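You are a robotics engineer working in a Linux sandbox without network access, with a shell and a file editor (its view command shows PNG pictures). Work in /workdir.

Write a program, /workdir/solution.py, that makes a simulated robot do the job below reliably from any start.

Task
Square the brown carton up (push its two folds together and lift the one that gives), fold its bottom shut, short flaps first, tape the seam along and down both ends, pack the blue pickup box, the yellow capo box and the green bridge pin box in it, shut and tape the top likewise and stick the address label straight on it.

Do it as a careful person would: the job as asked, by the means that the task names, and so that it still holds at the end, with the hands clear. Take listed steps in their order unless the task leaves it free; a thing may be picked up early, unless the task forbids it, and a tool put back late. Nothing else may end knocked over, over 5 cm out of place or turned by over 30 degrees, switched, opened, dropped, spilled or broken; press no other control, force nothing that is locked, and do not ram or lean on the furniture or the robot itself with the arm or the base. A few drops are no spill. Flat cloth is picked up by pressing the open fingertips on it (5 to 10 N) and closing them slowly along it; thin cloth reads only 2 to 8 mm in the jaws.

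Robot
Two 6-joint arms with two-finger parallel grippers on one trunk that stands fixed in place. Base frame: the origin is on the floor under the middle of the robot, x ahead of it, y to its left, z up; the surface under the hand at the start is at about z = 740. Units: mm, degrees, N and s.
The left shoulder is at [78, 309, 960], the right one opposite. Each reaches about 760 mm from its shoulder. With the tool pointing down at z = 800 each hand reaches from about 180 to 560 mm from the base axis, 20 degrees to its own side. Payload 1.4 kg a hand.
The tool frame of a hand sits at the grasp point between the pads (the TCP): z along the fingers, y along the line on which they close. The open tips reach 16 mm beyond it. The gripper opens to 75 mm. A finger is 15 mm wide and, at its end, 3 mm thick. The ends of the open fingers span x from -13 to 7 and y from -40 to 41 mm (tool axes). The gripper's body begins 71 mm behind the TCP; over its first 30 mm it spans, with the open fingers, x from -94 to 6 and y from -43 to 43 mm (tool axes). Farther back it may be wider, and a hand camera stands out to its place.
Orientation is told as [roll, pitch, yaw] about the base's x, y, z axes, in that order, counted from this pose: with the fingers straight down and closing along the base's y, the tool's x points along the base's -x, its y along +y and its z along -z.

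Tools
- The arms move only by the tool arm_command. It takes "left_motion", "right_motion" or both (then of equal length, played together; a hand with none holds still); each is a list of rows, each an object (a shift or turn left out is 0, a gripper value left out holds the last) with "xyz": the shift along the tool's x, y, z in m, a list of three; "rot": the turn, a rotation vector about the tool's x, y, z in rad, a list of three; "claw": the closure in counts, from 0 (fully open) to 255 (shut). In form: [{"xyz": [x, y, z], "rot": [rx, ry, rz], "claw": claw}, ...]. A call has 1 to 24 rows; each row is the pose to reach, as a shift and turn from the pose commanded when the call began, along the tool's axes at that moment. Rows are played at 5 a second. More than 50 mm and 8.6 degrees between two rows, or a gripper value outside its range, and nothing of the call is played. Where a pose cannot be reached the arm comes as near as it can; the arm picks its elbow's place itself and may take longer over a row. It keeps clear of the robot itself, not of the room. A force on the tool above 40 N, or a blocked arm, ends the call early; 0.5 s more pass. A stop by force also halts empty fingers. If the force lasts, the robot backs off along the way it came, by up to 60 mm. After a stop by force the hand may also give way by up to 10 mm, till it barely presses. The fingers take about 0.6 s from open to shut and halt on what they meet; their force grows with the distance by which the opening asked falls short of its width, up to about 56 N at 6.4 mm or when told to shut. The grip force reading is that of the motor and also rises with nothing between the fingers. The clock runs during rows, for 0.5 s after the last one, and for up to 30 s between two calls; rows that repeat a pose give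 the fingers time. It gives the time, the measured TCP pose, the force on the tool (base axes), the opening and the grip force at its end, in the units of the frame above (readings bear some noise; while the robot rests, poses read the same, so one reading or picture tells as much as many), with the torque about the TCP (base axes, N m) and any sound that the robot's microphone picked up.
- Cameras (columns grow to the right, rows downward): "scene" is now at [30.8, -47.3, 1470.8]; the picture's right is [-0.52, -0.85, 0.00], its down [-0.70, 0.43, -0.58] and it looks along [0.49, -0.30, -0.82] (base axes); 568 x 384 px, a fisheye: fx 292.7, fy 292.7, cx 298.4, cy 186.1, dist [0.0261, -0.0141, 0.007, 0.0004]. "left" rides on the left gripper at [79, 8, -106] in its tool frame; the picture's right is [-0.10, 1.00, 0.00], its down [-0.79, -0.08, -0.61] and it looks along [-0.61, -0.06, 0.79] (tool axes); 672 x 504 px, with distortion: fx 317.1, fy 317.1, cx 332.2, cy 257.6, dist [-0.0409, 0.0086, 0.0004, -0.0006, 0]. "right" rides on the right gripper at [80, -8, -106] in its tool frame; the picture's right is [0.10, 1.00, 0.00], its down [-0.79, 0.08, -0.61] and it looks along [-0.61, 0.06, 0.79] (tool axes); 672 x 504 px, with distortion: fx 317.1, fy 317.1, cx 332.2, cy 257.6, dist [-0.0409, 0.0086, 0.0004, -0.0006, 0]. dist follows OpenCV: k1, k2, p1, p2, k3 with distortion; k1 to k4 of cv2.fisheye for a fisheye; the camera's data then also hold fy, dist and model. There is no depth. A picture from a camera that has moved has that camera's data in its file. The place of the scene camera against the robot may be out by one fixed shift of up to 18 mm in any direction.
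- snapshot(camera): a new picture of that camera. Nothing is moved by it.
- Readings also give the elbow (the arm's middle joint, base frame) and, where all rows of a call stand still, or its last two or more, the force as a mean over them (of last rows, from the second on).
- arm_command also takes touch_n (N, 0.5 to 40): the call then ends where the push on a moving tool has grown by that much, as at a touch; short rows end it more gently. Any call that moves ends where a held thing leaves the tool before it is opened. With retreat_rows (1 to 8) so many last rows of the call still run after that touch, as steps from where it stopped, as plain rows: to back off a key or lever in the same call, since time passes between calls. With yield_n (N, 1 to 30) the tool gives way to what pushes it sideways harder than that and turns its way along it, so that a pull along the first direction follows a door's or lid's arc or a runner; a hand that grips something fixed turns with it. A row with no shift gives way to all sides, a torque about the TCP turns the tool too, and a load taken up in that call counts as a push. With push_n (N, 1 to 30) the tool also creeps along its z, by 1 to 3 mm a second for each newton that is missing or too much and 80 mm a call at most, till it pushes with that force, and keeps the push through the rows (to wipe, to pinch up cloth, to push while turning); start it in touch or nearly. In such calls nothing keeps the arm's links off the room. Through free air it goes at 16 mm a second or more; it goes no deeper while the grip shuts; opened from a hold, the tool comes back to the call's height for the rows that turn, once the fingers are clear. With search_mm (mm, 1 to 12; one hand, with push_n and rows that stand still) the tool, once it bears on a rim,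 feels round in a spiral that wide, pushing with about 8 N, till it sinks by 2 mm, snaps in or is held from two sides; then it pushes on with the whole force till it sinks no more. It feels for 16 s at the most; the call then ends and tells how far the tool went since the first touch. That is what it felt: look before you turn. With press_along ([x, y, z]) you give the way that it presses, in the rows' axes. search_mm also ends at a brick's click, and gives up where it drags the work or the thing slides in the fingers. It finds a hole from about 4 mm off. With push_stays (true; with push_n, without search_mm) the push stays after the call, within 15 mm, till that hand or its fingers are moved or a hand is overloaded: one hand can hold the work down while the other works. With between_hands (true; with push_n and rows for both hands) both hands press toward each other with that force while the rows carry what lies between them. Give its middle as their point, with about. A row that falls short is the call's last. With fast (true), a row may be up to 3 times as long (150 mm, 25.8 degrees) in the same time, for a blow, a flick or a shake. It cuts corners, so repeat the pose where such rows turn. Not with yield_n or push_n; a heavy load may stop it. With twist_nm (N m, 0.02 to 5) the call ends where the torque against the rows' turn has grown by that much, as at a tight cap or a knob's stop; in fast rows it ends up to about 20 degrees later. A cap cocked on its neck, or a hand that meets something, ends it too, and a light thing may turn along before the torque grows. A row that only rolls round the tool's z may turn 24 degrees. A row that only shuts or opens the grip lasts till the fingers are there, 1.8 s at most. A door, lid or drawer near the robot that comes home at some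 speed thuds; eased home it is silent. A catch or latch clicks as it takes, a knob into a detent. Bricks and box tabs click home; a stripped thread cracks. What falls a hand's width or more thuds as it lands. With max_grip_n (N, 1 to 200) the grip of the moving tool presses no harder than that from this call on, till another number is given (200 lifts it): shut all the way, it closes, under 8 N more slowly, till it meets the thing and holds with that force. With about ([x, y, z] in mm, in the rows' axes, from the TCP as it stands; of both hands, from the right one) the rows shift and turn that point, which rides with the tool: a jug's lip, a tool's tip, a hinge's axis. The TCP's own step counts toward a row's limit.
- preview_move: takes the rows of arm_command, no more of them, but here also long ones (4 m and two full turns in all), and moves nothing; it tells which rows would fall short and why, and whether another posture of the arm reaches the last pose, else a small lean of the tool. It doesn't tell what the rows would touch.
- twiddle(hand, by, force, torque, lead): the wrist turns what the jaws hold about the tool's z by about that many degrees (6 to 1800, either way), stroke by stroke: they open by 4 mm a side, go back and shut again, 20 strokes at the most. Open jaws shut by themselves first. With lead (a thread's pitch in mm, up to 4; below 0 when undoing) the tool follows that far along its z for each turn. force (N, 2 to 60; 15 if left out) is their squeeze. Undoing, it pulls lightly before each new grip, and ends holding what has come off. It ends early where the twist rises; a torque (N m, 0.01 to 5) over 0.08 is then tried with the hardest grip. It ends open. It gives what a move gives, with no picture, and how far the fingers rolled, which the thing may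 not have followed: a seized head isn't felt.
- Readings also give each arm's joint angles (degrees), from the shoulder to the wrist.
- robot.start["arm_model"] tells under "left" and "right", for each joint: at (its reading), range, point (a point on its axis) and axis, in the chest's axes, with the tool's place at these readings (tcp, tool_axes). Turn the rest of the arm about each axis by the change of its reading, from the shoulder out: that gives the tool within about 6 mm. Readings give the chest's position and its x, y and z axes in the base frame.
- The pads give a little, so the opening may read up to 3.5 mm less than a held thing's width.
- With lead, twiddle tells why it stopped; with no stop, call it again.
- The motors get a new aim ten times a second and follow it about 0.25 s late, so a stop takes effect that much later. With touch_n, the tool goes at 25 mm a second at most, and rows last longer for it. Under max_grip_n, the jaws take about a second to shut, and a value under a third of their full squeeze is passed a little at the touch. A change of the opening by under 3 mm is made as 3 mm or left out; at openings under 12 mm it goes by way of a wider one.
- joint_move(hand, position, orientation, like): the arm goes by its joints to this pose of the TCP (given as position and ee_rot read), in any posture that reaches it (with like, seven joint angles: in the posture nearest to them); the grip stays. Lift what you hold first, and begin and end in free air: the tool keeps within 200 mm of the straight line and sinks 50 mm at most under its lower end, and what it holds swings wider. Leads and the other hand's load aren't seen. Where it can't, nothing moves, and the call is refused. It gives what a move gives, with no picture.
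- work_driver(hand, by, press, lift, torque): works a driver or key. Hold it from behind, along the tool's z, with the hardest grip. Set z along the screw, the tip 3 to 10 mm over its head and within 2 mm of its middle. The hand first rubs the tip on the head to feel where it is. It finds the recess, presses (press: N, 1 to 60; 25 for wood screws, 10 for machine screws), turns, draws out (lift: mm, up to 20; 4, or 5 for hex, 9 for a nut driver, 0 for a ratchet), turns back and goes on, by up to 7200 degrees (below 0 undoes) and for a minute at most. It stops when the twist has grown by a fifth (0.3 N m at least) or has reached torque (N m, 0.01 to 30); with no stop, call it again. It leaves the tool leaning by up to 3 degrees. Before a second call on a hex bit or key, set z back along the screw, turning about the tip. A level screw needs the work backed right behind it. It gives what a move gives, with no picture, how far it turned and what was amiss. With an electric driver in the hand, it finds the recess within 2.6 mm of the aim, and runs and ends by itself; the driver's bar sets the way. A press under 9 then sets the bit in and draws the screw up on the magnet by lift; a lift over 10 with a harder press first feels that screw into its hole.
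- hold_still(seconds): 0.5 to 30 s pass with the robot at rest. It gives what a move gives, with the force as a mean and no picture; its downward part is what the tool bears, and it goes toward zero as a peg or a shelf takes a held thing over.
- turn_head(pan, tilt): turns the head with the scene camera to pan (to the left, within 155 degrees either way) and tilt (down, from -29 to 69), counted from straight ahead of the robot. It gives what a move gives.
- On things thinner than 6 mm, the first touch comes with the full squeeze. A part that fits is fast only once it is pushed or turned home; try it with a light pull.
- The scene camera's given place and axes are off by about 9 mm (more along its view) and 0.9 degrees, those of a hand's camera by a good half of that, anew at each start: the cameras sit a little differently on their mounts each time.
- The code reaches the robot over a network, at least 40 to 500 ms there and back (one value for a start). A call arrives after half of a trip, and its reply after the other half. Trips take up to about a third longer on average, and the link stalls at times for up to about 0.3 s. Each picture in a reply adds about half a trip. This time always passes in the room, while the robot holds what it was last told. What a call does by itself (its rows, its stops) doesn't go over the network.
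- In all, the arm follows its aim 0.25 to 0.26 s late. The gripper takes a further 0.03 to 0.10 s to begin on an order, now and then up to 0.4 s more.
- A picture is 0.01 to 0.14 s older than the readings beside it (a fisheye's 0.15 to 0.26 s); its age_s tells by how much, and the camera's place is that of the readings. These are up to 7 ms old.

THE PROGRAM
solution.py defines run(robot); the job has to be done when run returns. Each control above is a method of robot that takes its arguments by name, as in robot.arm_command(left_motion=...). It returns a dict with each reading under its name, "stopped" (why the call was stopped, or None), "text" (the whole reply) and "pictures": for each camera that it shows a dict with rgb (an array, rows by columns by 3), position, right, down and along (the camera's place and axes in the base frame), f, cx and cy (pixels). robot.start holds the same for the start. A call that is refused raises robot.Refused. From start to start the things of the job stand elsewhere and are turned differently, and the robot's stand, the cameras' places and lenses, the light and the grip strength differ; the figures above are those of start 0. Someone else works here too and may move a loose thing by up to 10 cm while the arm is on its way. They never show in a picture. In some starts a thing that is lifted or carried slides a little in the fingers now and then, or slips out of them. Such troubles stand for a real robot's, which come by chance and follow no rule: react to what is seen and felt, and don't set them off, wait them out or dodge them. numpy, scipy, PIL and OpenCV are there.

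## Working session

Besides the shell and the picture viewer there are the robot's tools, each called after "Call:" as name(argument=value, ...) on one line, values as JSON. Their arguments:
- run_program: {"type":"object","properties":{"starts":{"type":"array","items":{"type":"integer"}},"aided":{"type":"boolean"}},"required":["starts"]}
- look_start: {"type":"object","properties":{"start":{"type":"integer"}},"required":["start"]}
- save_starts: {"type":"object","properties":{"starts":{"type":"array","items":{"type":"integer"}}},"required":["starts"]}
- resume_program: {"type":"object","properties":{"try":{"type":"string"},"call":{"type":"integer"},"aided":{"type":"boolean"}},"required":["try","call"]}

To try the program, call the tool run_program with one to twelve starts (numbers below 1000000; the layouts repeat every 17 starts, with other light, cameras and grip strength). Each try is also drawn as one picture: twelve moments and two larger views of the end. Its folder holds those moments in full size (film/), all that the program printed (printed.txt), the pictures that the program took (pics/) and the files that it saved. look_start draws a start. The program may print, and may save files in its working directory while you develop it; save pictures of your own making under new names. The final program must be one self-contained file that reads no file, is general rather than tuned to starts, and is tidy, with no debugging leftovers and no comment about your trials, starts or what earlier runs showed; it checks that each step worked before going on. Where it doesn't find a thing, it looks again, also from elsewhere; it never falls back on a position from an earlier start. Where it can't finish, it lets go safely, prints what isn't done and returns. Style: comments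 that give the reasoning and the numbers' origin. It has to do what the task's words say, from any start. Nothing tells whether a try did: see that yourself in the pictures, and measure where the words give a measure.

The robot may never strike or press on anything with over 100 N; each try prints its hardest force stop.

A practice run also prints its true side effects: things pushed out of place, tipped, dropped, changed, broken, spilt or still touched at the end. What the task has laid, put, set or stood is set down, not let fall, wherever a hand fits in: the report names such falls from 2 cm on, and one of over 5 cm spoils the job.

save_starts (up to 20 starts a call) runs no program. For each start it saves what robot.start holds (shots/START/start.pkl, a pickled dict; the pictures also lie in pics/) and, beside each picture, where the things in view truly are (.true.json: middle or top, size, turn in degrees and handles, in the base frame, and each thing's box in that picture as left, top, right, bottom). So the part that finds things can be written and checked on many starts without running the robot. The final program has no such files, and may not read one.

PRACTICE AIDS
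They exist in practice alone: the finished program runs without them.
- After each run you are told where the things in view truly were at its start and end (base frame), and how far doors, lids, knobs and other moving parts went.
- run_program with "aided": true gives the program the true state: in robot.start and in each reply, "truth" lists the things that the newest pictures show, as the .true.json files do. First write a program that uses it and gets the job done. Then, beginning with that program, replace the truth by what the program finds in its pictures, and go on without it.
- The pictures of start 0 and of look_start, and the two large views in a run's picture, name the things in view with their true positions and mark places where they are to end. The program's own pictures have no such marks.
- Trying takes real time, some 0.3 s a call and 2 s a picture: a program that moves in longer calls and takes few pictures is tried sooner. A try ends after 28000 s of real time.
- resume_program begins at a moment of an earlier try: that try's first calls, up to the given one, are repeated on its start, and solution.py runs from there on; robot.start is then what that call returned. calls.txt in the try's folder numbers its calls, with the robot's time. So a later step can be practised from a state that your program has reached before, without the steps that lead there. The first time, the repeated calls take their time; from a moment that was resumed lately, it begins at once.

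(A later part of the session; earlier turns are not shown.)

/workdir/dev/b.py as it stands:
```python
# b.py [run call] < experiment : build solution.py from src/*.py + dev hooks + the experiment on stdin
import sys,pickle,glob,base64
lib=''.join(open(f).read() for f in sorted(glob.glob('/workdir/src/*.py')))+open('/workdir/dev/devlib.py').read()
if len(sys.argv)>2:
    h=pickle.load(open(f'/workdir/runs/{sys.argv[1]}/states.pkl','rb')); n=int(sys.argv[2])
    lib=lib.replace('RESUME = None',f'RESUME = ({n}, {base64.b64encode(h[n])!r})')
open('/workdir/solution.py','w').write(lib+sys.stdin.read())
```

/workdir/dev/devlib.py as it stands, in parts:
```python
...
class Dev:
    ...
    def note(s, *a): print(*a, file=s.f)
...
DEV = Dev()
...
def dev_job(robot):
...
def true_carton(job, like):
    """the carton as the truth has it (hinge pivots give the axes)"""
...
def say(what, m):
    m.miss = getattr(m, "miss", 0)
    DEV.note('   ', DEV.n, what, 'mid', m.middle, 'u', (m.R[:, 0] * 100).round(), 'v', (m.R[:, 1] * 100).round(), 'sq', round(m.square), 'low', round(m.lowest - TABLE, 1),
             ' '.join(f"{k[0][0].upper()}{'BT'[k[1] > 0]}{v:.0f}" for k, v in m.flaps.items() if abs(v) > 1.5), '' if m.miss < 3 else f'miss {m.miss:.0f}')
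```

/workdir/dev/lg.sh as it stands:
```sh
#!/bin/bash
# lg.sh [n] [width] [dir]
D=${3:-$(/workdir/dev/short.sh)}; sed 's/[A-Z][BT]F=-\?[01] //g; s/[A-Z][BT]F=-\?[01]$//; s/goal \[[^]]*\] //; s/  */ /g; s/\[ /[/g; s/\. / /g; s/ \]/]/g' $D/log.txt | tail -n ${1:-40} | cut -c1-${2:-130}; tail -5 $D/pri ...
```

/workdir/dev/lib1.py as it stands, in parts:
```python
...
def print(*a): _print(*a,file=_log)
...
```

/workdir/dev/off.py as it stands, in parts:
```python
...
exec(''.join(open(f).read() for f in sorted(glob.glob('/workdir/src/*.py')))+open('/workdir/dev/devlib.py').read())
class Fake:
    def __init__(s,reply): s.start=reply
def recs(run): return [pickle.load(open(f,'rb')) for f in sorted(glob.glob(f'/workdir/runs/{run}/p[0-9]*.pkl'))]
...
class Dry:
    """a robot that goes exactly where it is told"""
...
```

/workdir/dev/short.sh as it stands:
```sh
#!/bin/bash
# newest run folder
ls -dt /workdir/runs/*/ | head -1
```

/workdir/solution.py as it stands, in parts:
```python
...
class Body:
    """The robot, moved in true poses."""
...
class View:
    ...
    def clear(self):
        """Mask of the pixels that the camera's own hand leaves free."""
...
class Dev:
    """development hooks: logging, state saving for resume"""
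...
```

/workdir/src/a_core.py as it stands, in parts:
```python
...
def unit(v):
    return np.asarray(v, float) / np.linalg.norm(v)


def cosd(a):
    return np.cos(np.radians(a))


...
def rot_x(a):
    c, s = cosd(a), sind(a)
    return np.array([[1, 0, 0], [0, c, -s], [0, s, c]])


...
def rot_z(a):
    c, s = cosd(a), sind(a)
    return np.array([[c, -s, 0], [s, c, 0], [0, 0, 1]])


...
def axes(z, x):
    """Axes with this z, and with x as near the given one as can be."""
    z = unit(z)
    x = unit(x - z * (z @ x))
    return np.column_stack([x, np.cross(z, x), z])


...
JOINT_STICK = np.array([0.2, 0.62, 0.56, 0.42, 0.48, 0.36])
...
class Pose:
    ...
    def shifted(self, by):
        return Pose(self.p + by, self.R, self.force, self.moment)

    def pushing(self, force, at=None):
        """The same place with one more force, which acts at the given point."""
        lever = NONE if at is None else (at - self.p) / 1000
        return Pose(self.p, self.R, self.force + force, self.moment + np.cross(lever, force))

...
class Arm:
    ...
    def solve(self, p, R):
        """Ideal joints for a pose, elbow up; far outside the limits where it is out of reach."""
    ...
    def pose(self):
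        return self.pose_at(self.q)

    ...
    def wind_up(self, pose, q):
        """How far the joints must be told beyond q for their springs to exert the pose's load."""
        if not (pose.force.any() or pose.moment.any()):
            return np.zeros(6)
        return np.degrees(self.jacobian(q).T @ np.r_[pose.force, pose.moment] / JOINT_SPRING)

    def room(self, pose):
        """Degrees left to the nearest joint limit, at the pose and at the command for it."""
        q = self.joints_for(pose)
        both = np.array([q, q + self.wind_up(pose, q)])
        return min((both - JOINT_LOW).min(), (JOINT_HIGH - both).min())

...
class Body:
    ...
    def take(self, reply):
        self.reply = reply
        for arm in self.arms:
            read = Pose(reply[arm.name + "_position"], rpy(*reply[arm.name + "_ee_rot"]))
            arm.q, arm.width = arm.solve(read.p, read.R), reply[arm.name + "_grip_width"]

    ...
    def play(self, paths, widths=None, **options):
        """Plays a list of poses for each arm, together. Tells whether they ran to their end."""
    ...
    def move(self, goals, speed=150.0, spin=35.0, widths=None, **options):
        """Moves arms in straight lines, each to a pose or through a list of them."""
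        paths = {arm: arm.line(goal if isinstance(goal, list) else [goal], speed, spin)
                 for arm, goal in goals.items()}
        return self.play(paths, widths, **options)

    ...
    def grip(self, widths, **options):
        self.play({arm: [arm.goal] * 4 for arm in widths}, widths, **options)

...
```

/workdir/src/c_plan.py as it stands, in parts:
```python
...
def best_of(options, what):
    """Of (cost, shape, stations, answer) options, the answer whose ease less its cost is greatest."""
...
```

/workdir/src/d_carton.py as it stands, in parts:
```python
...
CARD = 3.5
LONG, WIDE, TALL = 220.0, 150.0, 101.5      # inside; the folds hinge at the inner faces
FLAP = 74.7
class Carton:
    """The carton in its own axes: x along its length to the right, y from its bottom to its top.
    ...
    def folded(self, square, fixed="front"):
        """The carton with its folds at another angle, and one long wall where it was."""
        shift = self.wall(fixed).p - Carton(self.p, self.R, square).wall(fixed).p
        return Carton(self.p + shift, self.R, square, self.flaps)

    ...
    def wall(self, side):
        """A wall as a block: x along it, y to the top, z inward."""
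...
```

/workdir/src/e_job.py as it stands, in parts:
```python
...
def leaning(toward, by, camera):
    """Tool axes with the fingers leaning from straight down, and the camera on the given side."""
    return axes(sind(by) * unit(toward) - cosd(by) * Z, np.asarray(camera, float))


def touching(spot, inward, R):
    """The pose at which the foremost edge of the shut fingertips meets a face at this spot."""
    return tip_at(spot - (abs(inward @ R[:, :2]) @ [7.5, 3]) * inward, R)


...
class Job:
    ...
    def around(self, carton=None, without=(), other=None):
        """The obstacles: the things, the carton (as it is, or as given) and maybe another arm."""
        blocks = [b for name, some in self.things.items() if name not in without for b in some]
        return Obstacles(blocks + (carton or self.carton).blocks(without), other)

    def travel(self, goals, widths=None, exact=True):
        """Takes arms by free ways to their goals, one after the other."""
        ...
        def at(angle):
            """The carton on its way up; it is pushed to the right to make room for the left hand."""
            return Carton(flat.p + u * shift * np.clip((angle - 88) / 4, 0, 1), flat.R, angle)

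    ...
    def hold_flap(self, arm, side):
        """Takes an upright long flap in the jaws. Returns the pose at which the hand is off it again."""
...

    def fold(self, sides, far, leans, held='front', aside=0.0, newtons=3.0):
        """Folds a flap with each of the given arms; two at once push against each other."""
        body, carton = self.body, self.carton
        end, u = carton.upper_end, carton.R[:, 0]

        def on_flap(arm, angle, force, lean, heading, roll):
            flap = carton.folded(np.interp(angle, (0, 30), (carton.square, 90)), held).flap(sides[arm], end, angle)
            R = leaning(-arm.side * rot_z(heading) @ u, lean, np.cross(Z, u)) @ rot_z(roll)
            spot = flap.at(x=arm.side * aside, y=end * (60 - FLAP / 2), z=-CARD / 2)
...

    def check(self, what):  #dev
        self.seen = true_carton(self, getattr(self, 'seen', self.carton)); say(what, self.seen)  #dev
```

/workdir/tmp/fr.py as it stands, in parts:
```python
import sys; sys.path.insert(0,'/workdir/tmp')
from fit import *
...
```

```bash
cd /workdir && python - <<'E'
s=open('src/a_core.py').read()
s=s.replace('''    def room(self, pose):''','''    def force_at(self, point):
        """The force that the tool exerts at a point, from how far the joints lag behind their command."""
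        lag = self.solve(self.told.p, self.told.R) - self.q - JOINT_STICK * self.heading - self.trim
        per_newton = np.column_stack([self.wind_up(self.pose.pushing(axis, point), self.q) for axis in np.eye(3)])
        return np.linalg.lstsq(per_newton / JOINT_STICK[:, None], lag / JOINT_STICK, rcond=None)[0]

    def room(self, pose):''')
open('src/a_core.py','w').write(s)
s=open('src/e_job.py').read()
a=s.index('    def fold('); b=s.index('    def check(')
new='''    def fold(self, arm, side, held, leans, far=135, newtons=8.0):
        """Folds a short flap over, while the other hand holds a long one."""
        body, carton, other = self.body, self.carton, self.other(arm)
        end, u, holding = carton.upper_end, carton.R[:, 0], other.goal

        def bent(angle):
            return carton.folded(np.interp(angle, (5, 35), (carton.square, 90)), held).bent({(side, end): angle})

        def on_flap(angle, force, lean, heading, roll):
            flap = bent(angle).flap(side, end)
            R = leaning(-arm.side * rot_z(heading) @ u, lean, np.cross(Z, u)) @ rot_z(roll)
            spot = flap.at(x=np.interp(angle, (35, 110), (-42, -10)), y=end * (62 - FLAP / 2), z=-CARD / 2)
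            return touching(spot, flap.R[:, 2], R).pushing(force * flap.R[:, 2], spot)

        shape = self.shape(arm, 0)
        near = {a: self.around(bent(max(a, 0)), other=(self.shape(other), holding)) for a in (-18, 15, 50, 90, far)}
        how = best_of([(abs(how[0] - leans[0]) / 60 + abs(how[1]) / 100, shape,
                        [(on_flap(a, newtons * (a > 0), *how), around) for a, around in near.items()], how)
                       for how in itertools.product(leans, (0, 20, -20, 40, -40), range(-180, 180, 30))], "fold a short flap")

        def push(*steps):
            poses = [on_flap(a, f, *how) for a, f in steps]
            body.play({arm: poses, other: [holding.pushing(-pose.force * [1, 1, 0], pose.p) for pose in poses]})

        self.travel({arm: on_flap(-18, 0, *how)}, {arm: 0})
        for a0, a1 in ((-14, 15), (15, 30), (30, 45), (45, 60), (60, 90), (90, 115), (115, far)):
            push(*[(a, newtons * np.clip(a / 40, 0, 1)) for a in np.linspace(a0, a1, 6)])
            self.check(f'at {a1}'); f = self.seen.flap(side, end); tip = arm.pose.p + 16 * arm.pose.R[:, 2]  #dev
            DEV.note('      ', *[(a.pose.p - a.goal.p) for a in body.arms], 'F', arm.force_at(tip) @ f.R, 'tip', (tip - f.p) @ f.R)  #dev
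            if self.seen.flaps[side, end] < a1 - 35: break  #dev
        else: push((far, newtons + 2), (far, newtons + 4), (far, newtons + 4)); self.check('far+')  #dev
        far = a1  #dev
        for k in (0, 1):
            push(*[(a, newtons * np.clip((a - far + 30) / 30, 0, 1)) for a in np.arange(far - 40 * k, far - 40 * k - 40, -8)]); self.check('back')
        body.move({arm: arm.goal.shifted(30 * Z)})
        self.check('released')  #dev
        self.carton = bent(far - 52)

'''
open('src/e_job.py','w').write(s[:a]+new+s[b:])
E
python dev/b.py 043_start11 67 <<'E'
def run(robot):
    job = dev_job(robot); DEV.quiet = True; b = job.body; L, R = b.arms
    job.carton = c = true_carton(job, Carton([338,-193,866],rot_z(-77)@rot_x(-90),77)); say('start', c)
    job.fold(R,"right",'front',(22,10,30,36))
    b.grip({L:24}); b.move({L: L.goal.shifted(40*Z)}); job.check('up'); job.carton = job.seen
    if job.seen.flaps['right',-1] < 30: return
    job.travel({L: L.goal.shifted([0,120,30])}, exact=False)
    off = job.hold_flap(R, 'back'); job.check('held'); job.carton = job.seen
    job.fold(L,"left",'back',(30,22,36))
    b.grip({R:24}); b.move({R: off}); job.check('up'); job.carton = job.seen
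E
```

```text
(no output)
```

Call:
resume_program(try="043_start11", call=67, aided=true)

```text
start 11: the program ran to its end; ended at 132 s after 21 calls; force stops 0; side effects: none; picture: runs/044_start11/film.png
truly, at the start (base frame, mm): brown carton middle [386.0, -157.0, 742.0], turned -86.0 degrees; blue pickup box middle [261.0, 81.0, 758.0], turned 111.0 degrees; brown carton inside top [342.0, -160.0, 818.0], turned -86.0 degrees; yellow capo box middle [411.0, 72.0, 754.0], turned 136.0 degrees; green bridge pin box middle [453.0, 190.0, 753.0], turned 128.0 degrees; address label middle [584.0, 97.0, 815.0], turned -85.0 degrees; knurled brass nut middle [256.0, 400.0, 756.0], turned -90.0 degrees; chrome dome knob middle [310.0, 410.0, 749.0], turned -90.0 degrees; knurled brass nut middle [256.0, 350.0, 756.0], turned -90.0 degrees; new potentiometer middle [363.0, 417.0, 758.0], turned -90.0 degrees; chrome dome knob middle [310.0, 350.0, 749.0], turned -90.0 degrees; nut rail middle [256.0, 350.0, 747.0], turned -90.0 degrees; brown carton left bottom flap middle [299.0, -128.0, 748.0], turned to 0.0 degrees (shut 90.0, open 0.0); brown carton front bottom flap middle [298.0, -163.0, 742.0], turned to 0.0 degrees (shut 90.0, open 0.0); new potentiometer middle [363.0, 349.0, 758.0], turned -90.0 degrees; knurled brass nut middle [256.0, 300.0, 756.0], turned -90.0 degrees
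truly, at the end (base frame, mm): brown carton middle [343.0, -192.0, 866.0], turned -77.0 degrees; blue pickup box middle [261.0, 81.0, 758.0], turned 111.0 degrees; yellow capo box middle [411.0, 72.0, 754.0], turned 136.0 degrees; green bridge pin box middle [453.0, 190.0, 753.0], turned 128.0 degrees; brown carton front bottom flap middle [343.0, -192.0, 955.0], turned to -0.9 degrees (shut 90.0, open 0.0); brown carton right bottom flap middle [443.0, -279.0, 951.0], turned to 10.1 degrees (shut 90.0, open 0.0); brown carton left bottom flap middle [393.0, -68.0, 951.0], turned to 0.0 degrees (shut 90.0, open 0.0); brown carton right wall middle [444.0, -286.0, 866.0], turned to 87.9 degrees (shut 90.0, open 0.0); brown carton left wall middle [393.0, -68.0, 866.0], turned to 87.9 degrees (shut 90.0, open 0.0); brown carton back bottom flap middle [496.0, -161.0, 955.0], turned to -3.0 degrees (shut 90.0, open 0.0); brown carton back wall middle [494.0, -162.0, 866.0], turned to 92.1 degrees (shut 90.0, open 0.0); brown carton front top flap middle [343.0, -192.0, 778.0], turned to -0.3 degrees (shut 90.0, open 0.0); brown carton right top flap middle [444.0, -286.0, 782.0], turned to -0.0 degrees (shut 90.0, open 0.0); brown carton left top flap middle [393.0, -69.0, 782.0], turned to 1.2 degrees (shut 90.0, open 0.0); brown carton back top flap middle [493.0, -162.0, 778.0], turned to 1.1 degrees (shut 90.0, open 0.0); red tape gun middle [420.0, -524.0, 769.0], turned 2.0 degrees
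truly, parts that move: brown carton left bottom flap turns from 90 (shut) to 0 (open) degrees: 0 at the start, 0 to 0 on the way, 0 at the end; brown carton front bottom flap turns from 90 (shut) to 0 (open) degrees: 0 at the start, -2 to 0.7 on the way, -0.9 at the end; brown carton back bottom flap turns from 90 (shut) to 0 (open) degrees: -2.9 at the start, -3 to -2.9 on the way, -3 at the end; brown carton right top flap turns from 90 (shut) to 0 (open) degrees: -0 at the start, -0 to -0 on the way, -0 at the end; brown carton right wall turns from 90 (shut) to 0 (open) degrees: 76.7 at the start, 76.7 to 100.4 on the way, 87.9 at the end; brown carton front top flap turns from 90 (shut) to 0 (open) degrees: 1.4 at the start, -0.8 to 1.4 on the way, -0.3 at the end; brown carton back wall turns from 90 (shut) to 0 (open) degrees: 103.3 at the start, 79.6 to 103.3 on the way, 92.1 at the end; brown carton right bottom flap turns from 90 (shut) to 0 (open) degrees: -0 at the start, -0 to 23.5 on the way, 10.1 at the end
```

```bash
cd /workdir && dev/lg.sh 50 170 | sed 's/ u \[.*\] sq/ sq/'
```

```text
 68 start mid [418.5 -192.1 866.3] sq 77 low 0.8 BB-3 
choose fold a short flap 0.78 0.58 [22, -20, 120] 
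route right 0.0 14
 73 at 15 mid [416.1 -171.4 866.4] sq 93 low 0.9 RB11 BB-3 
 [-1.9 -1.6 3] [-2 2.2 0.3] F [0.3 -1 2.2] tip [-43.3 -24.5 -8]
 75 at 30 mid [413.6 -161.3 866.3] sq 100 low 0.9 RB19 BB-3 
 [-1.7 -1.9 3.1] [-1.4 -3.7 3] F [1.6 1.7 6.8] tip [-42.6 -24.1 -5.4]
 77 at 45 mid [414.9 -160.9 866.3] sq 100 low 0.7 FB-2 RB23 BB-3 BT2 
 [-1.1 -2 2.7] [5.6 -15.5 1.3] F [1.6 2.2 10.4] tip [-35.6 -13.6 -3.9]
 79 at 60 mid [415.3 -161 866.3] sq 100 low 0.6 FB-2 RB24 BB-3 BT2 
 [-1 -1.7 2.6] [9.4 -28 5.9] F [2.9 5.7 12.4] tip [-29.3 -3.6 -3.6]
 81 back mid [413.6 -161.4 866.7] sq 100 low 1.0 RB14 BB-3 
 83 back mid [418.6 -176.9 866.6] sq 88 low 1.0 RB10 BB-3 
 85 released mid [418.6 -176.9 866.4] sq 88 low 0.7 RB10 BB-3 
 88 up mid [418.6 -176.9 866.4] sq 88 low 0.7 RB10 BB-3 
```

```bash
cd /workdir && python - <<'E'
s=open('src/e_job.py').read()
a=s.index('        def on_flap(angle, force, lean, heading, roll):'); b=s.index('        def push(*steps):\n            poses')
new='''        def on_flap(angle, force, lean, aside, roll):
            flap, outward = bent(angle).flap(side, end), -carton.wall(held).R[:, 2]
            R = axes(np.tan(np.radians([lean, aside])) @ [-arm.side * u, outward] - Z, u) @ rot_z(roll)
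            spot = flap.at(x=np.sign(flap.R[:, 0] @ outward) * np.interp(angle, (45, 100), (64, 30)), y=end * (62 - FLAP / 2), z=-CARD / 2)
            return touching(spot, flap.R[:, 2], R).pushing(force * flap.R[:, 2], spot)

        shape = self.shape(arm, 0)
        near = {a: self.around(bent(max(a, 0)), other=(self.shape(other), holding)) for a in (-18, 15, 45, 70, 100, far)}
        how = best_of([(abs(how[0] - leans[0]) / 60 + abs(how[1] - 20) / 100, shape,
                        [(on_flap(a, newtons * (a > 0), *how), around) for a, around in near.items()], how)
                       for how in itertools.product(leans, (10, 20, 30), range(-180, 180, 20))], "fold a short flap")

'''
open('src/e_job.py','w').write(s[:a]+new+s[b:])
E
python dev/b.py 040_start11 57 <<'E'
def run(robot):
    job = dev_job(robot); DEV.quiet = True; b = job.body; L, R = b.arms
    job.carton = c = true_carton(job, Carton([338,-193,866],rot_z(-77)@rot_x(-90),77)); say('start', c)
    b.move({R: R.goal.shifted([0,-40,90]), L: L.goal.shifted(-6*Z)}); job.check('s'); job.carton = job.seen
    job.fold(R,"right",'back',(15,5,25,32), newtons=5)
    b.grip({L:24}); b.move({L: L.goal.shifted(40*Z)}); job.check('up'); job.carton = job.seen
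    job.travel({L: L.goal.shifted([-30,120,30])}, exact=False)
    off = job.hold_flap(R, 'back'); job.check('held'); job.carton = job.seen
    job.fold(L,"left",'back',(22,15,30,36), newtons=5)
    b.grip({R:24}); b.move({R: off}); job.check('up'); job.carton = job.seen
E
```

```text
(no output)
```

Call:
resume_program(try="040_start11", call=57, aided=true)

```text
start 11: the program crashed; ended at 122 s after 24 calls; force stops 0; side effects: none; picture: runs/045_start11/film.png
truly, at the start (base frame, mm): brown carton middle [386.0, -157.0, 742.0], turned -86.0 degrees; blue pickup box middle [261.0, 81.0, 758.0], turned 111.0 degrees; brown carton inside top [342.0, -160.0, 818.0], turned -86.0 degrees; yellow capo box middle [411.0, 72.0, 754.0], turned 136.0 degrees; green bridge pin box middle [453.0, 190.0, 753.0], turned 128.0 degrees; address label middle [584.0, 97.0, 815.0], turned -85.0 degrees; knurled brass nut middle [256.0, 400.0, 756.0], turned -90.0 degrees; chrome dome knob middle [310.0, 410.0, 749.0], turned -90.0 degrees; knurled brass nut middle [256.0, 350.0, 756.0], turned -90.0 degrees; new potentiometer middle [363.0, 417.0, 758.0], turned -90.0 degrees; chrome dome knob middle [310.0, 350.0, 749.0], turned -90.0 degrees; nut rail middle [256.0, 350.0, 747.0], turned -90.0 degrees; brown carton left bottom flap middle [299.0, -128.0, 748.0], turned to 0.0 degrees (shut 90.0, open 0.0); brown carton front bottom flap middle [298.0, -163.0, 742.0], turned to 0.0 degrees (shut 90.0, open 0.0); new potentiometer middle [363.0, 349.0, 758.0], turned -90.0 degrees; knurled brass nut middle [256.0, 300.0, 756.0], turned -90.0 degrees
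truly, at the end (base frame, mm): brown carton middle [333.0, -193.0, 866.0], turned -79.0 degrees; blue pickup box middle [261.0, 81.0, 758.0], turned 111.0 degrees; brown carton inside top [409.0, -178.0, 911.0], turned -79.0 degrees; yellow capo box middle [411.0, 72.0, 754.0], turned 136.0 degrees; green bridge pin box middle [453.0, 190.0, 753.0], turned 128.0 degrees; address label middle [584.0, 97.0, 815.0], turned -85.0 degrees; brown carton right bottom flap middle [431.0, -297.0, 951.0], turned to 6.9 degrees (shut 90.0, open 0.0); brown carton left bottom flap middle [389.0, -82.0, 951.0], turned to 0.0 degrees (shut 90.0, open 0.0); brown carton back bottom flap middle [489.0, -191.0, 955.0], turned to -3.2 degrees (shut 90.0, open 0.0); brown carton right wall middle [431.0, -302.0, 866.0], turned to 79.1 degrees (shut 90.0, open 0.0); brown carton left wall middle [389.0, -82.0, 866.0], turned to 79.1 degrees (shut 90.0, open 0.0); brown carton front bottom flap middle [334.0, -193.0, 955.0], turned to 0.7 degrees (shut 90.0, open 0.0); brown carton back wall middle [487.0, -191.0, 866.0], turned to 100.9 degrees (shut 90.0, open 0.0); brown carton right top flap middle [431.0, -302.0, 782.0], turned to -0.0 degrees (shut 90.0, open 0.0); brown carton left top flap middle [389.0, -83.0, 782.0], turned to 1.2 degrees (shut 90.0, open 0.0); brown carton back top flap middle [487.0, -191.0, 778.0], turned to -0.5 degrees (shut 90.0, open 0.0)
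truly, parts that move: brown carton left bottom flap turns from 90 (shut) to 0 (open) degrees: 0 at the start, 0 to 0 on the way, 0 at the end; brown carton front bottom flap turns from 90 (shut) to 0 (open) degrees: 0 at the start, 0 to 0.7 on the way, 0.7 at the end; brown carton back bottom flap turns from 90 (shut) to 0 (open) degrees: -1.1 at the start, -3.2 to 0.3 on the way, -3.2 at the end; brown carton right top flap turns from 90 (shut) to 0 (open) degrees: -0 at the start, -0 to -0 on the way, -0 at the end; brown carton back wall turns from 90 (shut) to 0 (open) degrees: 103.1 at the start, 100.7 to 104 on the way, 100.9 at the end; brown carton right wall turns from 90 (shut) to 0 (open) degrees: 76.9 at the start, 76 to 79.3 on the way, 79.1 at the end; brown carton front top flap turns from 90 (shut) to 0 (open) degrees: 2.6 at the start, 1.9 to 2.8 on the way, 1.9 at the end; brown carton left wall turns from 90 (shut) to 0 (open) degrees: 76.9 at the start, 76 to 79.3 on the way, 79.1 at the end
Traceback (most recent call last):
  File "solution.py", line 1118, in run
    off = job.hold_flap(R, 'back'); job.check('held'); job.carton = job.seen
  File "solution.py", line 961, in hold_flap
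    how = best_of([(abs(how[0] - 45) / 60 + (60 - how[1]) / 100, shape,
  File "solution.py", line 628, in best_of
    raise Trouble(f"no way to {what}")
<run_path>.Trouble: no way to hold a flap
```

```bash
cd /workdir && dev/lg.sh 54 170 | sed 's/ u \[.*\] sq/ sq/'
```

```text
 58 start mid [412.5 -195.8 872.1] sq 77 low 0.8 FT3 
 60 s mid [413.5 -196.1 871.6] sq 76 low 1.2 FT3 
choose fold a short flap 1.0 0.9 [15, 30, 20] 
route right 0.0 17
 65 at 15 mid [413.6 -195 870.2] sq 76 low 0.8 FT3 RB9 
 [4.7 0.2 17.2] [-0.1 -4.9 0.3] F [-0.3 -0.1 2.7] tip [61.6 -26.3 -10.7]
 67 at 30 mid [411.9 -193.7 868.2] sq 78 low 0.7 FT3 RB12 
 [4.5 2.7 15] [1.9 -12.2 0.6] F [-1.1 0.5 5.6] tip [61.2 -25.9 -9.3]
 69 at 45 mid [410.1 -192.5 866.3] sq 79 low 0.5 FT3 RB17 
 [4.3 5.7 12.2] [5.2 -16.6 4.6] F [-0.8 2.1 7.3] tip [60.4 -25 -8.2]
 71 at 60 mid [410.2 -192.3 866.2] sq 79 low 0.5 FT3 RB19 
 [4.6 6.4 11.9] [15.1 -23.7 17.5] F [0.1 4.8 8.8] tip [60.3 -24.7 -8]
 73 back mid [409.6 -192.3 866.4] sq 79 low 0.9 FT3 RB11 
 75 back mid [409.8 -192.2 866.4] sq 79 low 0.9 FT3 RB7 
 77 released mid [409.8 -192.2 866.3] sq 79 low 0.7 FT3 RB7 
 80 up mid [410.3 -192.3 866.4] sq 79 low 0.8 FT3 RB7 BB-3 
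route left 0.0 4
choose hold a flap -11.39 -11.69 [45, 30, 18] station 1/2 room -34 q [206 151 208 119 210 152.] gap -71.9 block 0 [600 0 540.] ball 5
                    [(pinching(arm, flap, end, *how, back), around) for back in (0, 1)], how)
                   for how in itertools.product((30, 38, 45, 55, 65), (60, 45, 30), (18,))], "hold a flap")
  File "solution.py", line 628, in best_of
    raise Trouble(f"no way to {what}")
<run_path>.Trouble: no way to hold a flap
```

```bash
cd /workdir && python - <<'E'
s=open('src/e_job.py').read()
a=s.index('        def on_flap(angle, force, lean, aside, roll):'); b=s.index('        def push(*steps):\n            poses')
new='''        def on_flap(angle, force, lean, pitch):
            flap, outward = bent(angle).flap(side, end), -carton.wall(held).R[:, 2]
            R = axes(np.tan(np.radians([lean, pitch])) @ [-arm.side * u, -outward] - Z, outward)
            beside = 11 + np.tan(np.radians(pitch)) * (FLAP + 4 - 62 * cosd(angle)) + np.interp(angle, (50, 100), (0, 20))
            spot = flap.at(x=np.sign(flap.R[:, 0] @ outward) * (WIDE / 2 - beside), y=end * (62 - FLAP / 2), z=-CARD / 2)
            return touching(spot, flap.R[:, 2], R).pushing(force * flap.R[:, 2], spot)

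        shape = self.shape(arm, 0)
        near = {a: self.around(bent(max(a, 0)), other=(self.shape(other), holding)) for a in (-18, 15, 45, 70, 100, far)}
        how = best_of([(abs(how[0] - leans[0]) / 60 + how[1] / 30, shape,
                        [(on_flap(a, newtons * (a > 0), *how), around) for a, around in near.items()], how)
                       for how in itertools.product(leans, (0, 6, 12, 18, 24, 30))], "fold a short flap")

'''
open('src/e_job.py','w').write(s[:a]+new+s[b:])
E
python dev/b.py 043_start11 67 <<'E'
def run(robot):
    job = dev_job(robot); DEV.quiet = True; b = job.body; L, R = b.arms
    job.carton = c = true_carton(job, Carton([338,-193,866],rot_z(-77)@rot_x(-90),77)); say('start', c)
    job.fold(R,"right",'front',(18,10,25), newtons=6)
    b.grip({L:24}); b.move({L: L.goal.shifted(40*Z)}); job.check('up'); job.carton = job.seen
E
```

```text
(no output)
```

Call:
resume_program(try="043_start11", call=67, aided=true)

```text
start 11: the program crashed; ended at 108 s after 1 calls; force stops 0; side effects: order carton front bottom is still touched; picture: runs/046_start11/film.png
truly, at the start (base frame, mm): brown carton middle [386.0, -157.0, 742.0], turned -86.0 degrees; blue pickup box middle [261.0, 81.0, 758.0], turned 111.0 degrees; brown carton inside top [342.0, -160.0, 818.0], turned -86.0 degrees; yellow capo box middle [411.0, 72.0, 754.0], turned 136.0 degrees; green bridge pin box middle [453.0, 190.0, 753.0], turned 128.0 degrees; address label middle [584.0, 97.0, 815.0], turned -85.0 degrees; knurled brass nut middle [256.0, 400.0, 756.0], turned -90.0 degrees; chrome dome knob middle [310.0, 410.0, 749.0], turned -90.0 degrees; knurled brass nut middle [256.0, 350.0, 756.0], turned -90.0 degrees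; new potentiometer middle [363.0, 417.0, 758.0], turned -90.0 degrees; chrome dome knob middle [310.0, 350.0, 749.0], turned -90.0 degrees; nut rail middle [256.0, 350.0, 747.0], turned -90.0 degrees; brown carton left bottom flap middle [299.0, -128.0, 748.0], turned to 0.0 degrees (shut 90.0, open 0.0); brown carton front bottom flap middle [298.0, -163.0, 742.0], turned to 0.0 degrees (shut 90.0, open 0.0); new potentiometer middle [363.0, 349.0, 758.0], turned -90.0 degrees; knurled brass nut middle [256.0, 300.0, 756.0], turned -90.0 degrees
truly, at the end (base frame, mm): brown carton middle [342.0, -192.0, 866.0], turned -77.0 degrees; blue pickup box middle [261.0, 81.0, 758.0], turned 111.0 degrees; yellow capo box middle [411.0, 72.0, 754.0], turned 136.0 degrees; green bridge pin box middle [453.0, 190.0, 753.0], turned 128.0 degrees; brown carton front bottom flap middle [342.0, -192.0, 955.0], turned to -0.1 degrees (shut 90.0, open 0.0); brown carton left bottom flap middle [394.0, -83.0, 951.0], turned to 0.0 degrees (shut 90.0, open 0.0); brown carton right wall middle [443.0, -301.0, 866.0], turned to 76.7 degrees (shut 90.0, open 0.0); brown carton left wall middle [394.0, -83.0, 866.0], turned to 76.7 degrees (shut 90.0, open 0.0); brown carton right bottom flap middle [443.0, -301.0, 951.0], turned to -0.0 degrees (shut 90.0, open 0.0); brown carton right top flap middle [443.0, -301.0, 782.0], turned to -0.0 degrees (shut 90.0, open 0.0); brown carton back bottom flap middle [497.0, -192.0, 955.0], turned to -2.9 degrees (shut 90.0, open 0.0); red tape gun middle [420.0, -524.0, 769.0], turned 2.0 degrees; brown carton front top flap middle [342.0, -192.0, 778.0], turned to 0.9 degrees (shut 90.0, open 0.0); brown carton back wall middle [495.0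, -192.0, 866.0], turned to 103.3 degrees (shut 90.0, open 0.0); brown carton left top flap middle [394.0, -84.0, 782.0], turned to 1.2 degrees (shut 90.0, open 0.0); brown carton back top flap middle [495.0, -192.0, 778.0], turned to 0.0 degrees (shut 90.0, open 0.0)
truly, parts that move: brown carton left bottom flap turns from 90 (shut) to 0 (open) degrees: 0 at the start, 0 to 0 on the way, 0 at the end; brown carton front bottom flap turns from 90 (shut) to 0 (open) degrees: 0 at the start, -0.1 to 0 on the way, -0.1 at the end; brown carton right wall turns from 90 (shut) to 0 (open) degrees: 76.7 at the start, 76.7 to 76.7 on the way, 76.7 at the end; brown carton left wall turns from 90 (shut) to 0 (open) degrees: 76.7 at the start, 76.7 to 76.7 on the way, 76.7 at the end; brown carton right bottom flap turns from 90 (shut) to 0 (open) degrees: -0 at the start, -0 to -0 on the way, -0 at the end; brown carton right top flap turns from 90 (shut) to 0 (open) degrees: -0 at the start, -0 to -0 on the way, -0 at the end; brown carton back bottom flap turns from 90 (shut) to 0 (open) degrees: -2.9 at the start, -2.9 to -2.9 on the way, -2.9 at the end; brown carton front top flap turns from 90 (shut) to 0 (open) degrees: 0.9 at the start, 0.9 to 0.9 on the way, 0.9 at the end
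Traceback (most recent call last):
  File "solution.py", line 1115, in run
    job.fold(R,"right",'front',(18,10,25), newtons=6)
    ~~~~~~~~^^^^^^^^^^^^^^^^^^^^^^^^^^^^^^^^^^^^^^^^^
  File "solution.py", line 986, in fold
    how = best_of([(abs(how[0] - leans[0]) / 60 + how[1] / 30, shape,
  File "solution.py", line 628, in best_of
    raise Trouble(f"no way to {what}")
<run_path>.Trouble: no way to fold a short flap
```

```bash
cd /workdir && dev/lg.sh 54 170 | sed 's/ u \[.*\] sq/ sq/'
```

```text
 68 start mid [418.5 -192.1 866.3] sq 77 low 0.8 BB-3 
choose fold a short flap -1.79 -1.91 [25, 0] station 5/6 room 25 q [-2 30 92 63 65 -15.] gap -14.3 block 15 [341.8 -191.9 954.5] ball [25 0 -112 16.]
                    [(on_flap(a, newtons * (a > 0), *how), around) for a, around in near.items()], how)
                   for how in itertools.product(leans, (0, 6, 12, 18, 24, 30))], "fold a short flap")
  File "solution.py", line 628, in best_of
    raise Trouble(f"no way to {what}")
<run_path>.Trouble: no way to fold a short flap
```

```bash
cd /workdir && cat > dev/dry.py <<'E'
# dry.py run call < experiment : builds solution.py (as b.py) and runs it on an ideal robot; planned carton stands in for the truth
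import sys,subprocess,os
exp=sys.stdin.read(); subprocess.run([sys.executable,'/workdir/dev/b.py']+sys.argv[1:],input=exp,text=True)
os.chdir('/workdir/tmp'); exec(open('/workdir/solution.py').read()); src=open('/workdir/dev/off.py').read(); exec(src[src.index('class Fake'):])
rs=[d for d in recs(sys.argv[1]) if d['truth']]; d=min(rs,key=lambda d:abs(d['n']-int(sys.argv[2])-.6))
robot=Dry(d['reply']); first=[True]; real=true_carton
robot.snapshot=lambda camera:None; robot.hold_still=lambda seconds:robot.r
def true_carton(job,like):
    if not first: job.carton.miss=0; return job.carton
    first.clear(); DEV.truth.update({t['name']:dict(t,n=DEV.n) for t in d['truth']}); return real(job,like)
Body.look=lambda *a:None; DEV.save=lambda b:None; Body.settle=lambda *a,**k:None
def note(*a):
    if a[0] in('choose','route','dry'): print(*a)
DEV.note=note; Dev.moved=lambda s,b,paths:(min(a.room(p) for a,ps in paths.items() for p in ps)<5) and print('  room',[(a.name,round(min(a.room(p) for p in ps))) for a,ps in paths.items()])
try: run(robot); print('dry ok', robot.rows/5,'s')
except Trouble as e: print('TROUBLE',e)
E
python - <<'E'
s=open('src/e_job.py').read()
s=s.replace('''        def on_flap(angle, force, lean, pitch):''','''        def on_flap(angle, force, lean, pitch, spin):''')
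s=s.replace('''@ [-arm.side * u, -outward] - Z, outward)
''','''@ [-arm.side * u, -outward] - Z, outward) @ rot_z(np.interp(angle, (60, 115), (0, spin)))
''')
s=s.replace("np.interp(angle, (50, 100), (0, 20))","np.interp(angle, (50, 110), (0, 50))")
s=s.replace("for how in itertools.product(leans, (0, 6, 12, 18, 24, 30))]","for how in itertools.product(leans, (0, 6, 12, 18, 24, 30), (-90, 90, -60, 60))]")
s=s.replace("(-18, 15, 45, 70, 100, far)","(-18, 15, 45, 70, 90, 110, far)")
open('src/e_job.py','w').write(s)
E
python dev/dry.py 043_start11 67 <<'E'
def run(robot):
    job = dev_job(robot); DEV.quiet = True; b = job.body; L, R = b.arms
    job.carton = c = true_carton(job, Carton([338,-193,866],rot_z(-77)@rot_x(-90),77)); say('start', c)
    job.fold(R,"right",'front',(18,10,25), newtons=6)
    b.grip({L:24}); b.move({L: L.goal.shifted(40*Z)}); job.check('up'); job.carton = job.seen
E
```

```text
Traceback (most recent call last):
  File "/workdir/dev/dry.py", line 5, in <module>
    rs=[d for d in recs(sys.argv[1]) if d['truth']]; d=min(rs,key=lambda d:abs(d['n']-int(sys.argv[2])-.6))
                   ~~~~^^^^^^^^^^^^^
  File "<string>", line 3, in recs
NameError: name 'glob' is not defined. Did you forget to import 'glob'?
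```

```bash
cd /workdir && sed -i 's/^import sys,subprocess,os/import sys,subprocess,os,glob/; s/^exp=sys.stdin.read();/exp=sys.stdin.read(); open("\/workdir\/tmp\/last_exp.py","w").write(exp);/' dev/dry.py && python dev/dry.py 043_start11 67 <<'E'
def run(robot):
    job = dev_job(robot); DEV.quiet = True; b = job.body; L, R = b.arms
    job.carton = c = true_carton(job, Carton([338,-193,866],rot_z(-77)@rot_x(-90),77)); say('start', c)
    job.fold(R,"right",'front',(18,10,25), newtons=6)
    b.grip({L:24}); b.move({L: L.goal.shifted(40*Z)}); job.check('up'); job.carton = job.seen
E
```

```text
choose fold a short flap 0.89 0.55 [10, 6, -90] 
route right 0.0 7
dry ok 8.4 s
```

Call:
resume_program(try="043_start11", call=67, aided=true)

```text
start 11: the program ran to its end; ended at 139 s after 27 calls; force stops 0; side effects: none; picture: runs/047_start11/film.png
truly, at the start (base frame, mm): brown carton middle [386.0, -157.0, 742.0], turned -86.0 degrees; blue pickup box middle [261.0, 81.0, 758.0], turned 111.0 degrees; brown carton inside top [342.0, -160.0, 818.0], turned -86.0 degrees; yellow capo box middle [411.0, 72.0, 754.0], turned 136.0 degrees; green bridge pin box middle [453.0, 190.0, 753.0], turned 128.0 degrees; address label middle [584.0, 97.0, 815.0], turned -85.0 degrees; knurled brass nut middle [256.0, 400.0, 756.0], turned -90.0 degrees; chrome dome knob middle [310.0, 410.0, 749.0], turned -90.0 degrees; knurled brass nut middle [256.0, 350.0, 756.0], turned -90.0 degrees; new potentiometer middle [363.0, 417.0, 758.0], turned -90.0 degrees; chrome dome knob middle [310.0, 350.0, 749.0], turned -90.0 degrees; nut rail middle [256.0, 350.0, 747.0], turned -90.0 degrees; brown carton left bottom flap middle [299.0, -128.0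, 748.0], turned to 0.0 degrees (shut 90.0, open 0.0); brown carton front bottom flap middle [298.0, -163.0, 742.0], turned to 0.0 degrees (shut 90.0, open 0.0); new potentiometer middle [363.0, 349.0, 758.0], turned -90.0 degrees; knurled brass nut middle [256.0, 300.0, 756.0], turned -90.0 degrees
truly, at the end (base frame, mm): brown carton middle [350.0, -192.0, 866.0], turned -75.0 degrees; blue pickup box middle [261.0, 81.0, 758.0], turned 111.0 degrees; brown carton inside top [424.0, -172.0, 911.0], turned -75.0 degrees; yellow capo box middle [411.0, 72.0, 754.0], turned 136.0 degrees; green bridge pin box middle [453.0, 190.0, 753.0], turned 128.0 degrees; address label middle [584.0, 97.0, 815.0], turned -85.0 degrees; brown carton front bottom flap middle [350.0, -192.0, 955.0], turned to -0.3 degrees (shut 90.0, open 0.0); brown carton right bottom flap middle [446.0, -252.0, 937.0], turned to 51.8 degrees (shut 90.0, open 0.0); brown carton left bottom flap middle [396.0, -65.0, 951.0], turned to 0.0 degrees (shut 90.0, open 0.0); brown carton right wall middle [454.0, -281.0, 866.0], turned to 88.9 degrees (shut 90.0, open 0.0); brown carton back bottom flap middle [502.0, -154.0, 955.0], turned to -3.6 degrees (shut 90.0, open 0.0); brown carton left wall middle [396.0, -65.0, 866.0], turned to 88.9 degrees (shut 90.0, open 0.0); brown carton back wall middle [499.0, -155.0, 866.0], turned to 91.1 degrees (shut 90.0, open 0.0); brown carton front top flap middle [348.0, -192.0, 778.0], turned to -3.4 degrees (shut 90.0, open 0.0); brown carton right top flap middle [454.0, -281.0, 782.0], turned to -0.0 degrees (shut 90.0, open 0.0); brown carton left top flap middle [396.0, -66.0, 782.0], turned to 1.2 degrees (shut 90.0, open 0.0)
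truly, parts that move: brown carton left bottom flap turns from 90 (shut) to 0 (open) degrees: 0 at the start, 0 to 0 on the way, 0 at the end; brown carton front bottom flap turns from 90 (shut) to 0 (open) degrees: 0 at the start, -1.4 to 0 on the way, -0.3 at the end; brown carton right wall turns from 90 (shut) to 0 (open) degrees: 76.7 at the start, 76.7 to 89 on the way, 88.9 at the end; brown carton left wall turns from 90 (shut) to 0 (open) degrees: 76.7 at the start, 76.7 to 89 on the way, 88.9 at the end; brown carton right bottom flap turns from 90 (shut) to 0 (open) degrees: -0 at the start, -0 to 91.1 on the way, 51.8 at the end; brown carton right top flap turns from 90 (shut) to 0 (open) degrees: -0 at the start, -0 to -0 on the way, -0 at the end; brown carton back bottom flap turns from 90 (shut) to 0 (open) degrees: -2.9 at the start, -3.6 to -2.9 on the way, -3.6 at the end; brown carton front top flap turns from 90 (shut) to 0 (open) degrees: 0.9 at the start, -15.9 to 0.9 on the way, -3.4 at the end
```

```bash
cd /workdir; dev/lg.sh 54 170 | sed 's/ u \[.*\] sq/ sq/'
```

```text
 68 start mid [418.5 -192.1 866.3] sq 77 low 0.8 BB-3 
choose fold a short flap 0.89 0.55 [10, 6, -90] 
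route right 0.0 7
 73 at 15 mid [417.8 -178.7 866.4] sq 86 low 0.8 RB11 BB-3 
 [-2.2 -1.2 2.4] [-1.5 -1.4 1.1] F [0.2 0.5 2.7] tip [-64.1 -25.3 -4.2]
 75 at 30 mid [417.7 -178.4 866.4] sq 87 low 0.9 RB28 BB-3 
 [-2.1 -1.5 2.7] [-1.2 -1.8 0.9] F [0.1 -0 4.9] tip [-64.3 -24.8 -4.1]
 77 at 45 mid [417.5 -177.6 866.6] sq 87 low 0.9 RB43 BB-3 
 [-2.1 -1.7 2.8] [-1.2 -2.7 0.6] F [-0.1 0.1 6.7] tip [-64.4 -23.8 -4.1]
 79 at 60 mid [417.8 -177.5 866.7] sq 87 low 0.9 RB63 BB-3 
 [-1.9 -1.7 2.8] [-9.1 -2.9 -3.5] F [0.9 -1.4 4.3] tip [-64.1 -22.6 -3.8]
 81 at 90 mid [421.5 -176.5 866.3] sq 87 low 0.8 FT-2 RB89 BB-4 
 [0.3 -0.9 2.5] [-26.4 -8.3 0.9] F [2.9 -0.5 7.8] tip [-59.4 -23.3 -3.1]
 83 at 115 mid [425.4 -175.1 866.2] sq 87 low 0.6 FT-5 RB91 BB-4 
 [5.3 1 1.8] [-34.9 -8.2 21.2] F [6.6 2.8 21.7] tip [-52.7 -22.1 -1.9]
 85 at 135 mid [433.6 -170.8 865.6] sq 87 low 0.4 FT-16 RB90 BB-4 
 [10.1 1.8 -0.4] [-26.5 1 36.1] F [8.3 6.7 29.4] tip [-49.7 -19.1 0.2]
 87 back mid [430.6 -171.4 865.8] sq 88 low 0.8 FT-12 RB91 BB-4 
 89 back mid [425.3 -173 866.1] sq 89 low 0.7 FT-8 RB61 BB-4 
 91 released mid [425 -173 866.1] sq 89 low 0.7 FT-8 RB52 BB-4 
 94 up mid [424.8 -173.1 866.4] sq 89 low 0.9 FT-3 RB52 BB-4 
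```

```bash
cd /workdir; grep -n "snapshot" runs/047_start11/calls.txt | tail -3; python dev/dry.py 047_start11 90 <<'E'
def run(robot):
    job = dev_job(robot); DEV.quiet = True; b = job.body; L, R = b.arms
    job.carton = c = true_carton(job, Carton([348,-193,866],rot_z(-77)@rot_x(-90),89)); say('start', c)
    u = c.R[:,0]; Rt = axes(np.tan(np.radians(12))*np.cross(Z,u)-Z, u)
    def at(a, f):
        flap = c.flap('right',-1,a); spot = flap.at(y=-(62-FLAP/2), z=-CARD/2)
        return touching(spot, flap.R[:,2], Rt).pushing(f*unit(flap.R[:,2]-Z), spot)
    job.travel({R: at(38,0)})
    def down(to=90, f=5): b.play({R: [at(a, f*np.clip((a-50)/35,0,1)) for a in np.linspace(42,to,10)]+[at(to,f)]})
    def up(): b.play({R: [at(a, 5*np.clip((a-60)/35,0,1)) for a in np.linspace(88,35,8)]})
    def note(w): job.check(w); DEV.note('     F', R.force_at(R.pose.p+16*R.pose.R[:,2]), R.pose.p-R.goal.p)
    down(); note('90')
    b.play({R: [at(a,5) for a in (95,100,105,105)]}); note('105')
    up(); job.check('up')
    down(); b.take(b.robot.hold_still(seconds=30)); note('held 30'); up(); job.check('up')
    b.take(b.robot.hold_still(seconds=20)); job.check('20 later')
    for k in range(4): down(); up()
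    job.check('4 cycles')
E
```

```text
89:89 134.5 s snapshot
91:91 135.8 s snapshot
94:94 139.0 s snapshot
route right 0.0 14
dry ok 26.6 s
```

Call:
resume_program(try="047_start11", call=90, aided=true)

```text
start 11: the program ran to its end; ended at 232 s after 28 calls; force stops 0; side effects: order carton front bottom is still touched; picture: runs/048_start11/film.png
truly, at the start (base frame, mm): brown carton middle [386.0, -157.0, 742.0], turned -86.0 degrees; blue pickup box middle [261.0, 81.0, 758.0], turned 111.0 degrees; brown carton inside top [342.0, -160.0, 818.0], turned -86.0 degrees; yellow capo box middle [411.0, 72.0, 754.0], turned 136.0 degrees; green bridge pin box middle [453.0, 190.0, 753.0], turned 128.0 degrees; address label middle [584.0, 97.0, 815.0], turned -85.0 degrees; knurled brass nut middle [256.0, 400.0, 756.0], turned -90.0 degrees; chrome dome knob middle [310.0, 410.0, 749.0], turned -90.0 degrees; knurled brass nut middle [256.0, 350.0, 756.0], turned -90.0 degrees; new potentiometer middle [363.0, 417.0, 758.0], turned -90.0 degrees; chrome dome knob middle [310.0, 350.0, 749.0], turned -90.0 degrees; nut rail middle [256.0, 350.0, 747.0], turned -90.0 degrees; brown carton left bottom flap middle [299.0, -128.0, 748.0], turned to 0.0 degrees (shut 90.0, open 0.0); brown carton front bottom flap middle [298.0, -163.0, 742.0], turned to 0.0 degrees (shut 90.0, open 0.0); new potentiometer middle [363.0, 349.0, 758.0], turned -90.0 degrees; knurled brass nut middle [256.0, 300.0, 756.0], turned -90.0 degrees
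truly, at the end (base frame, mm): brown carton middle [346.0, -194.0, 866.0], turned -76.0 degrees; blue pickup box middle [261.0, 81.0, 758.0], turned 111.0 degrees; yellow capo box middle [411.0, 72.0, 754.0], turned 136.0 degrees; green bridge pin box middle [453.0, 190.0, 753.0], turned 128.0 degrees; address label middle [584.0, 97.0, 815.0], turned -85.0 degrees; brown carton right bottom flap middle [440.0, -251.0, 933.0], turned to 58.8 degrees (shut 90.0, open 0.0); brown carton front bottom flap middle [346.0, -194.0, 955.0], turned to -0.2 degrees (shut 90.0, open 0.0); brown carton left bottom flap middle [393.0, -66.0, 951.0], turned to 0.0 degrees (shut 90.0, open 0.0); brown carton back bottom flap middle [497.0, -155.0, 955.0], turned to -3.6 degrees (shut 90.0, open 0.0); brown carton right wall middle [448.0, -283.0, 866.0], turned to 90.2 degrees (shut 90.0, open 0.0); brown carton left wall middle [393.0, -66.0, 866.0], turned to 90.2 degrees (shut 90.0, open 0.0); brown carton back wall middle [495.0, -155.0, 866.0], turned to 89.8 degrees (shut 90.0, open 0.0); brown carton right top flap middle [448.0, -283.0, 782.0], turned to -0.0 degrees (shut 90.0, open 0.0); brown carton front top flap middle [344.0, -194.0, 778.0], turned to -3.2 degrees (shut 90.0, open 0.0); brown carton left top flap middle [393.0, -67.0, 782.0], turned to 1.1 degrees (shut 90.0, open 0.0); brown carton back top flap middle [495.0, -155.0, 778.0], turned to -0.7 degrees (shut 90.0, open 0.0)
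truly, parts that move: brown carton left bottom flap turns from 90 (shut) to 0 (open) degrees: 0 at the start, 0 to 0 on the way, 0 at the end; brown carton front bottom flap turns from 90 (shut) to 0 (open) degrees: 0 at the start, -1.4 to 0 on the way, -0.2 at the end; brown carton right wall turns from 90 (shut) to 0 (open) degrees: 76.7 at the start, 76.7 to 90.3 on the way, 90.2 at the end; brown carton left wall turns from 90 (shut) to 0 (open) degrees: 76.7 at the start, 76.7 to 90.3 on the way, 90.2 at the end; brown carton right bottom flap turns from 90 (shut) to 0 (open) degrees: -0 at the start, -0 to 108.2 on the way, 58.8 at the end; brown carton right top flap turns from 90 (shut) to 0 (open) degrees: -0 at the start, -0 to -0 on the way, -0 at the end; brown carton back bottom flap turns from 90 (shut) to 0 (open) degrees: -2.9 at the start, -3.6 to -2.9 on the way, -3.6 at the end; brown carton front top flap turns from 90 (shut) to 0 (open) degrees: 0.9 at the start, -15.9 to 0.9 on the way, -3.2 at the end
```

```bash
cd /workdir && dev/lg.sh 54 170 | sed 's/ u \[.*\] sq/ sq/'
```

```text
 91 start mid [425 -173 866.1] sq 89 low 0.7 FT-8 RB52 BB-4 
route right 0.0 14
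 98 90 mid [422.6 -173.9 866.2] sq 89 low 0.6 FT-5 RB95 BB-4 
 F [-0.5 0.2 -3.6] [-3.2 -1.8 -4.8]
 100 105 mid [422.6 -174 866.1] sq 90 low 0.6 FT-5 RB108 BB-4 
 F [0.3 -0 -5.2] [-3 -3.9 -3.4]
 102 up mid [422.5 -174.1 866.2] sq 90 low 0.6 FT-5 RB59 BB-4 
 105 held 30 mid [420.9 -174.3 866.2] sq 90 low 0.8 FT-4 RB98 BB-4 
 F [-1 0.5 -1.9] [-5.5 -3.1 -7.6]
 107 up mid [420.8 -174.4 866.3] sq 90 low 0.7 FT-4 RB59 BB-4 
 109 20 later mid [420.9 -174.5 866.4] sq 90 low 0.9 FT-4 RB59 BB-4 
 118 4 cycles mid [420.5 -174.5 866.4] sq 90 low 0.9 FT-3 RB59 BB-4 
```

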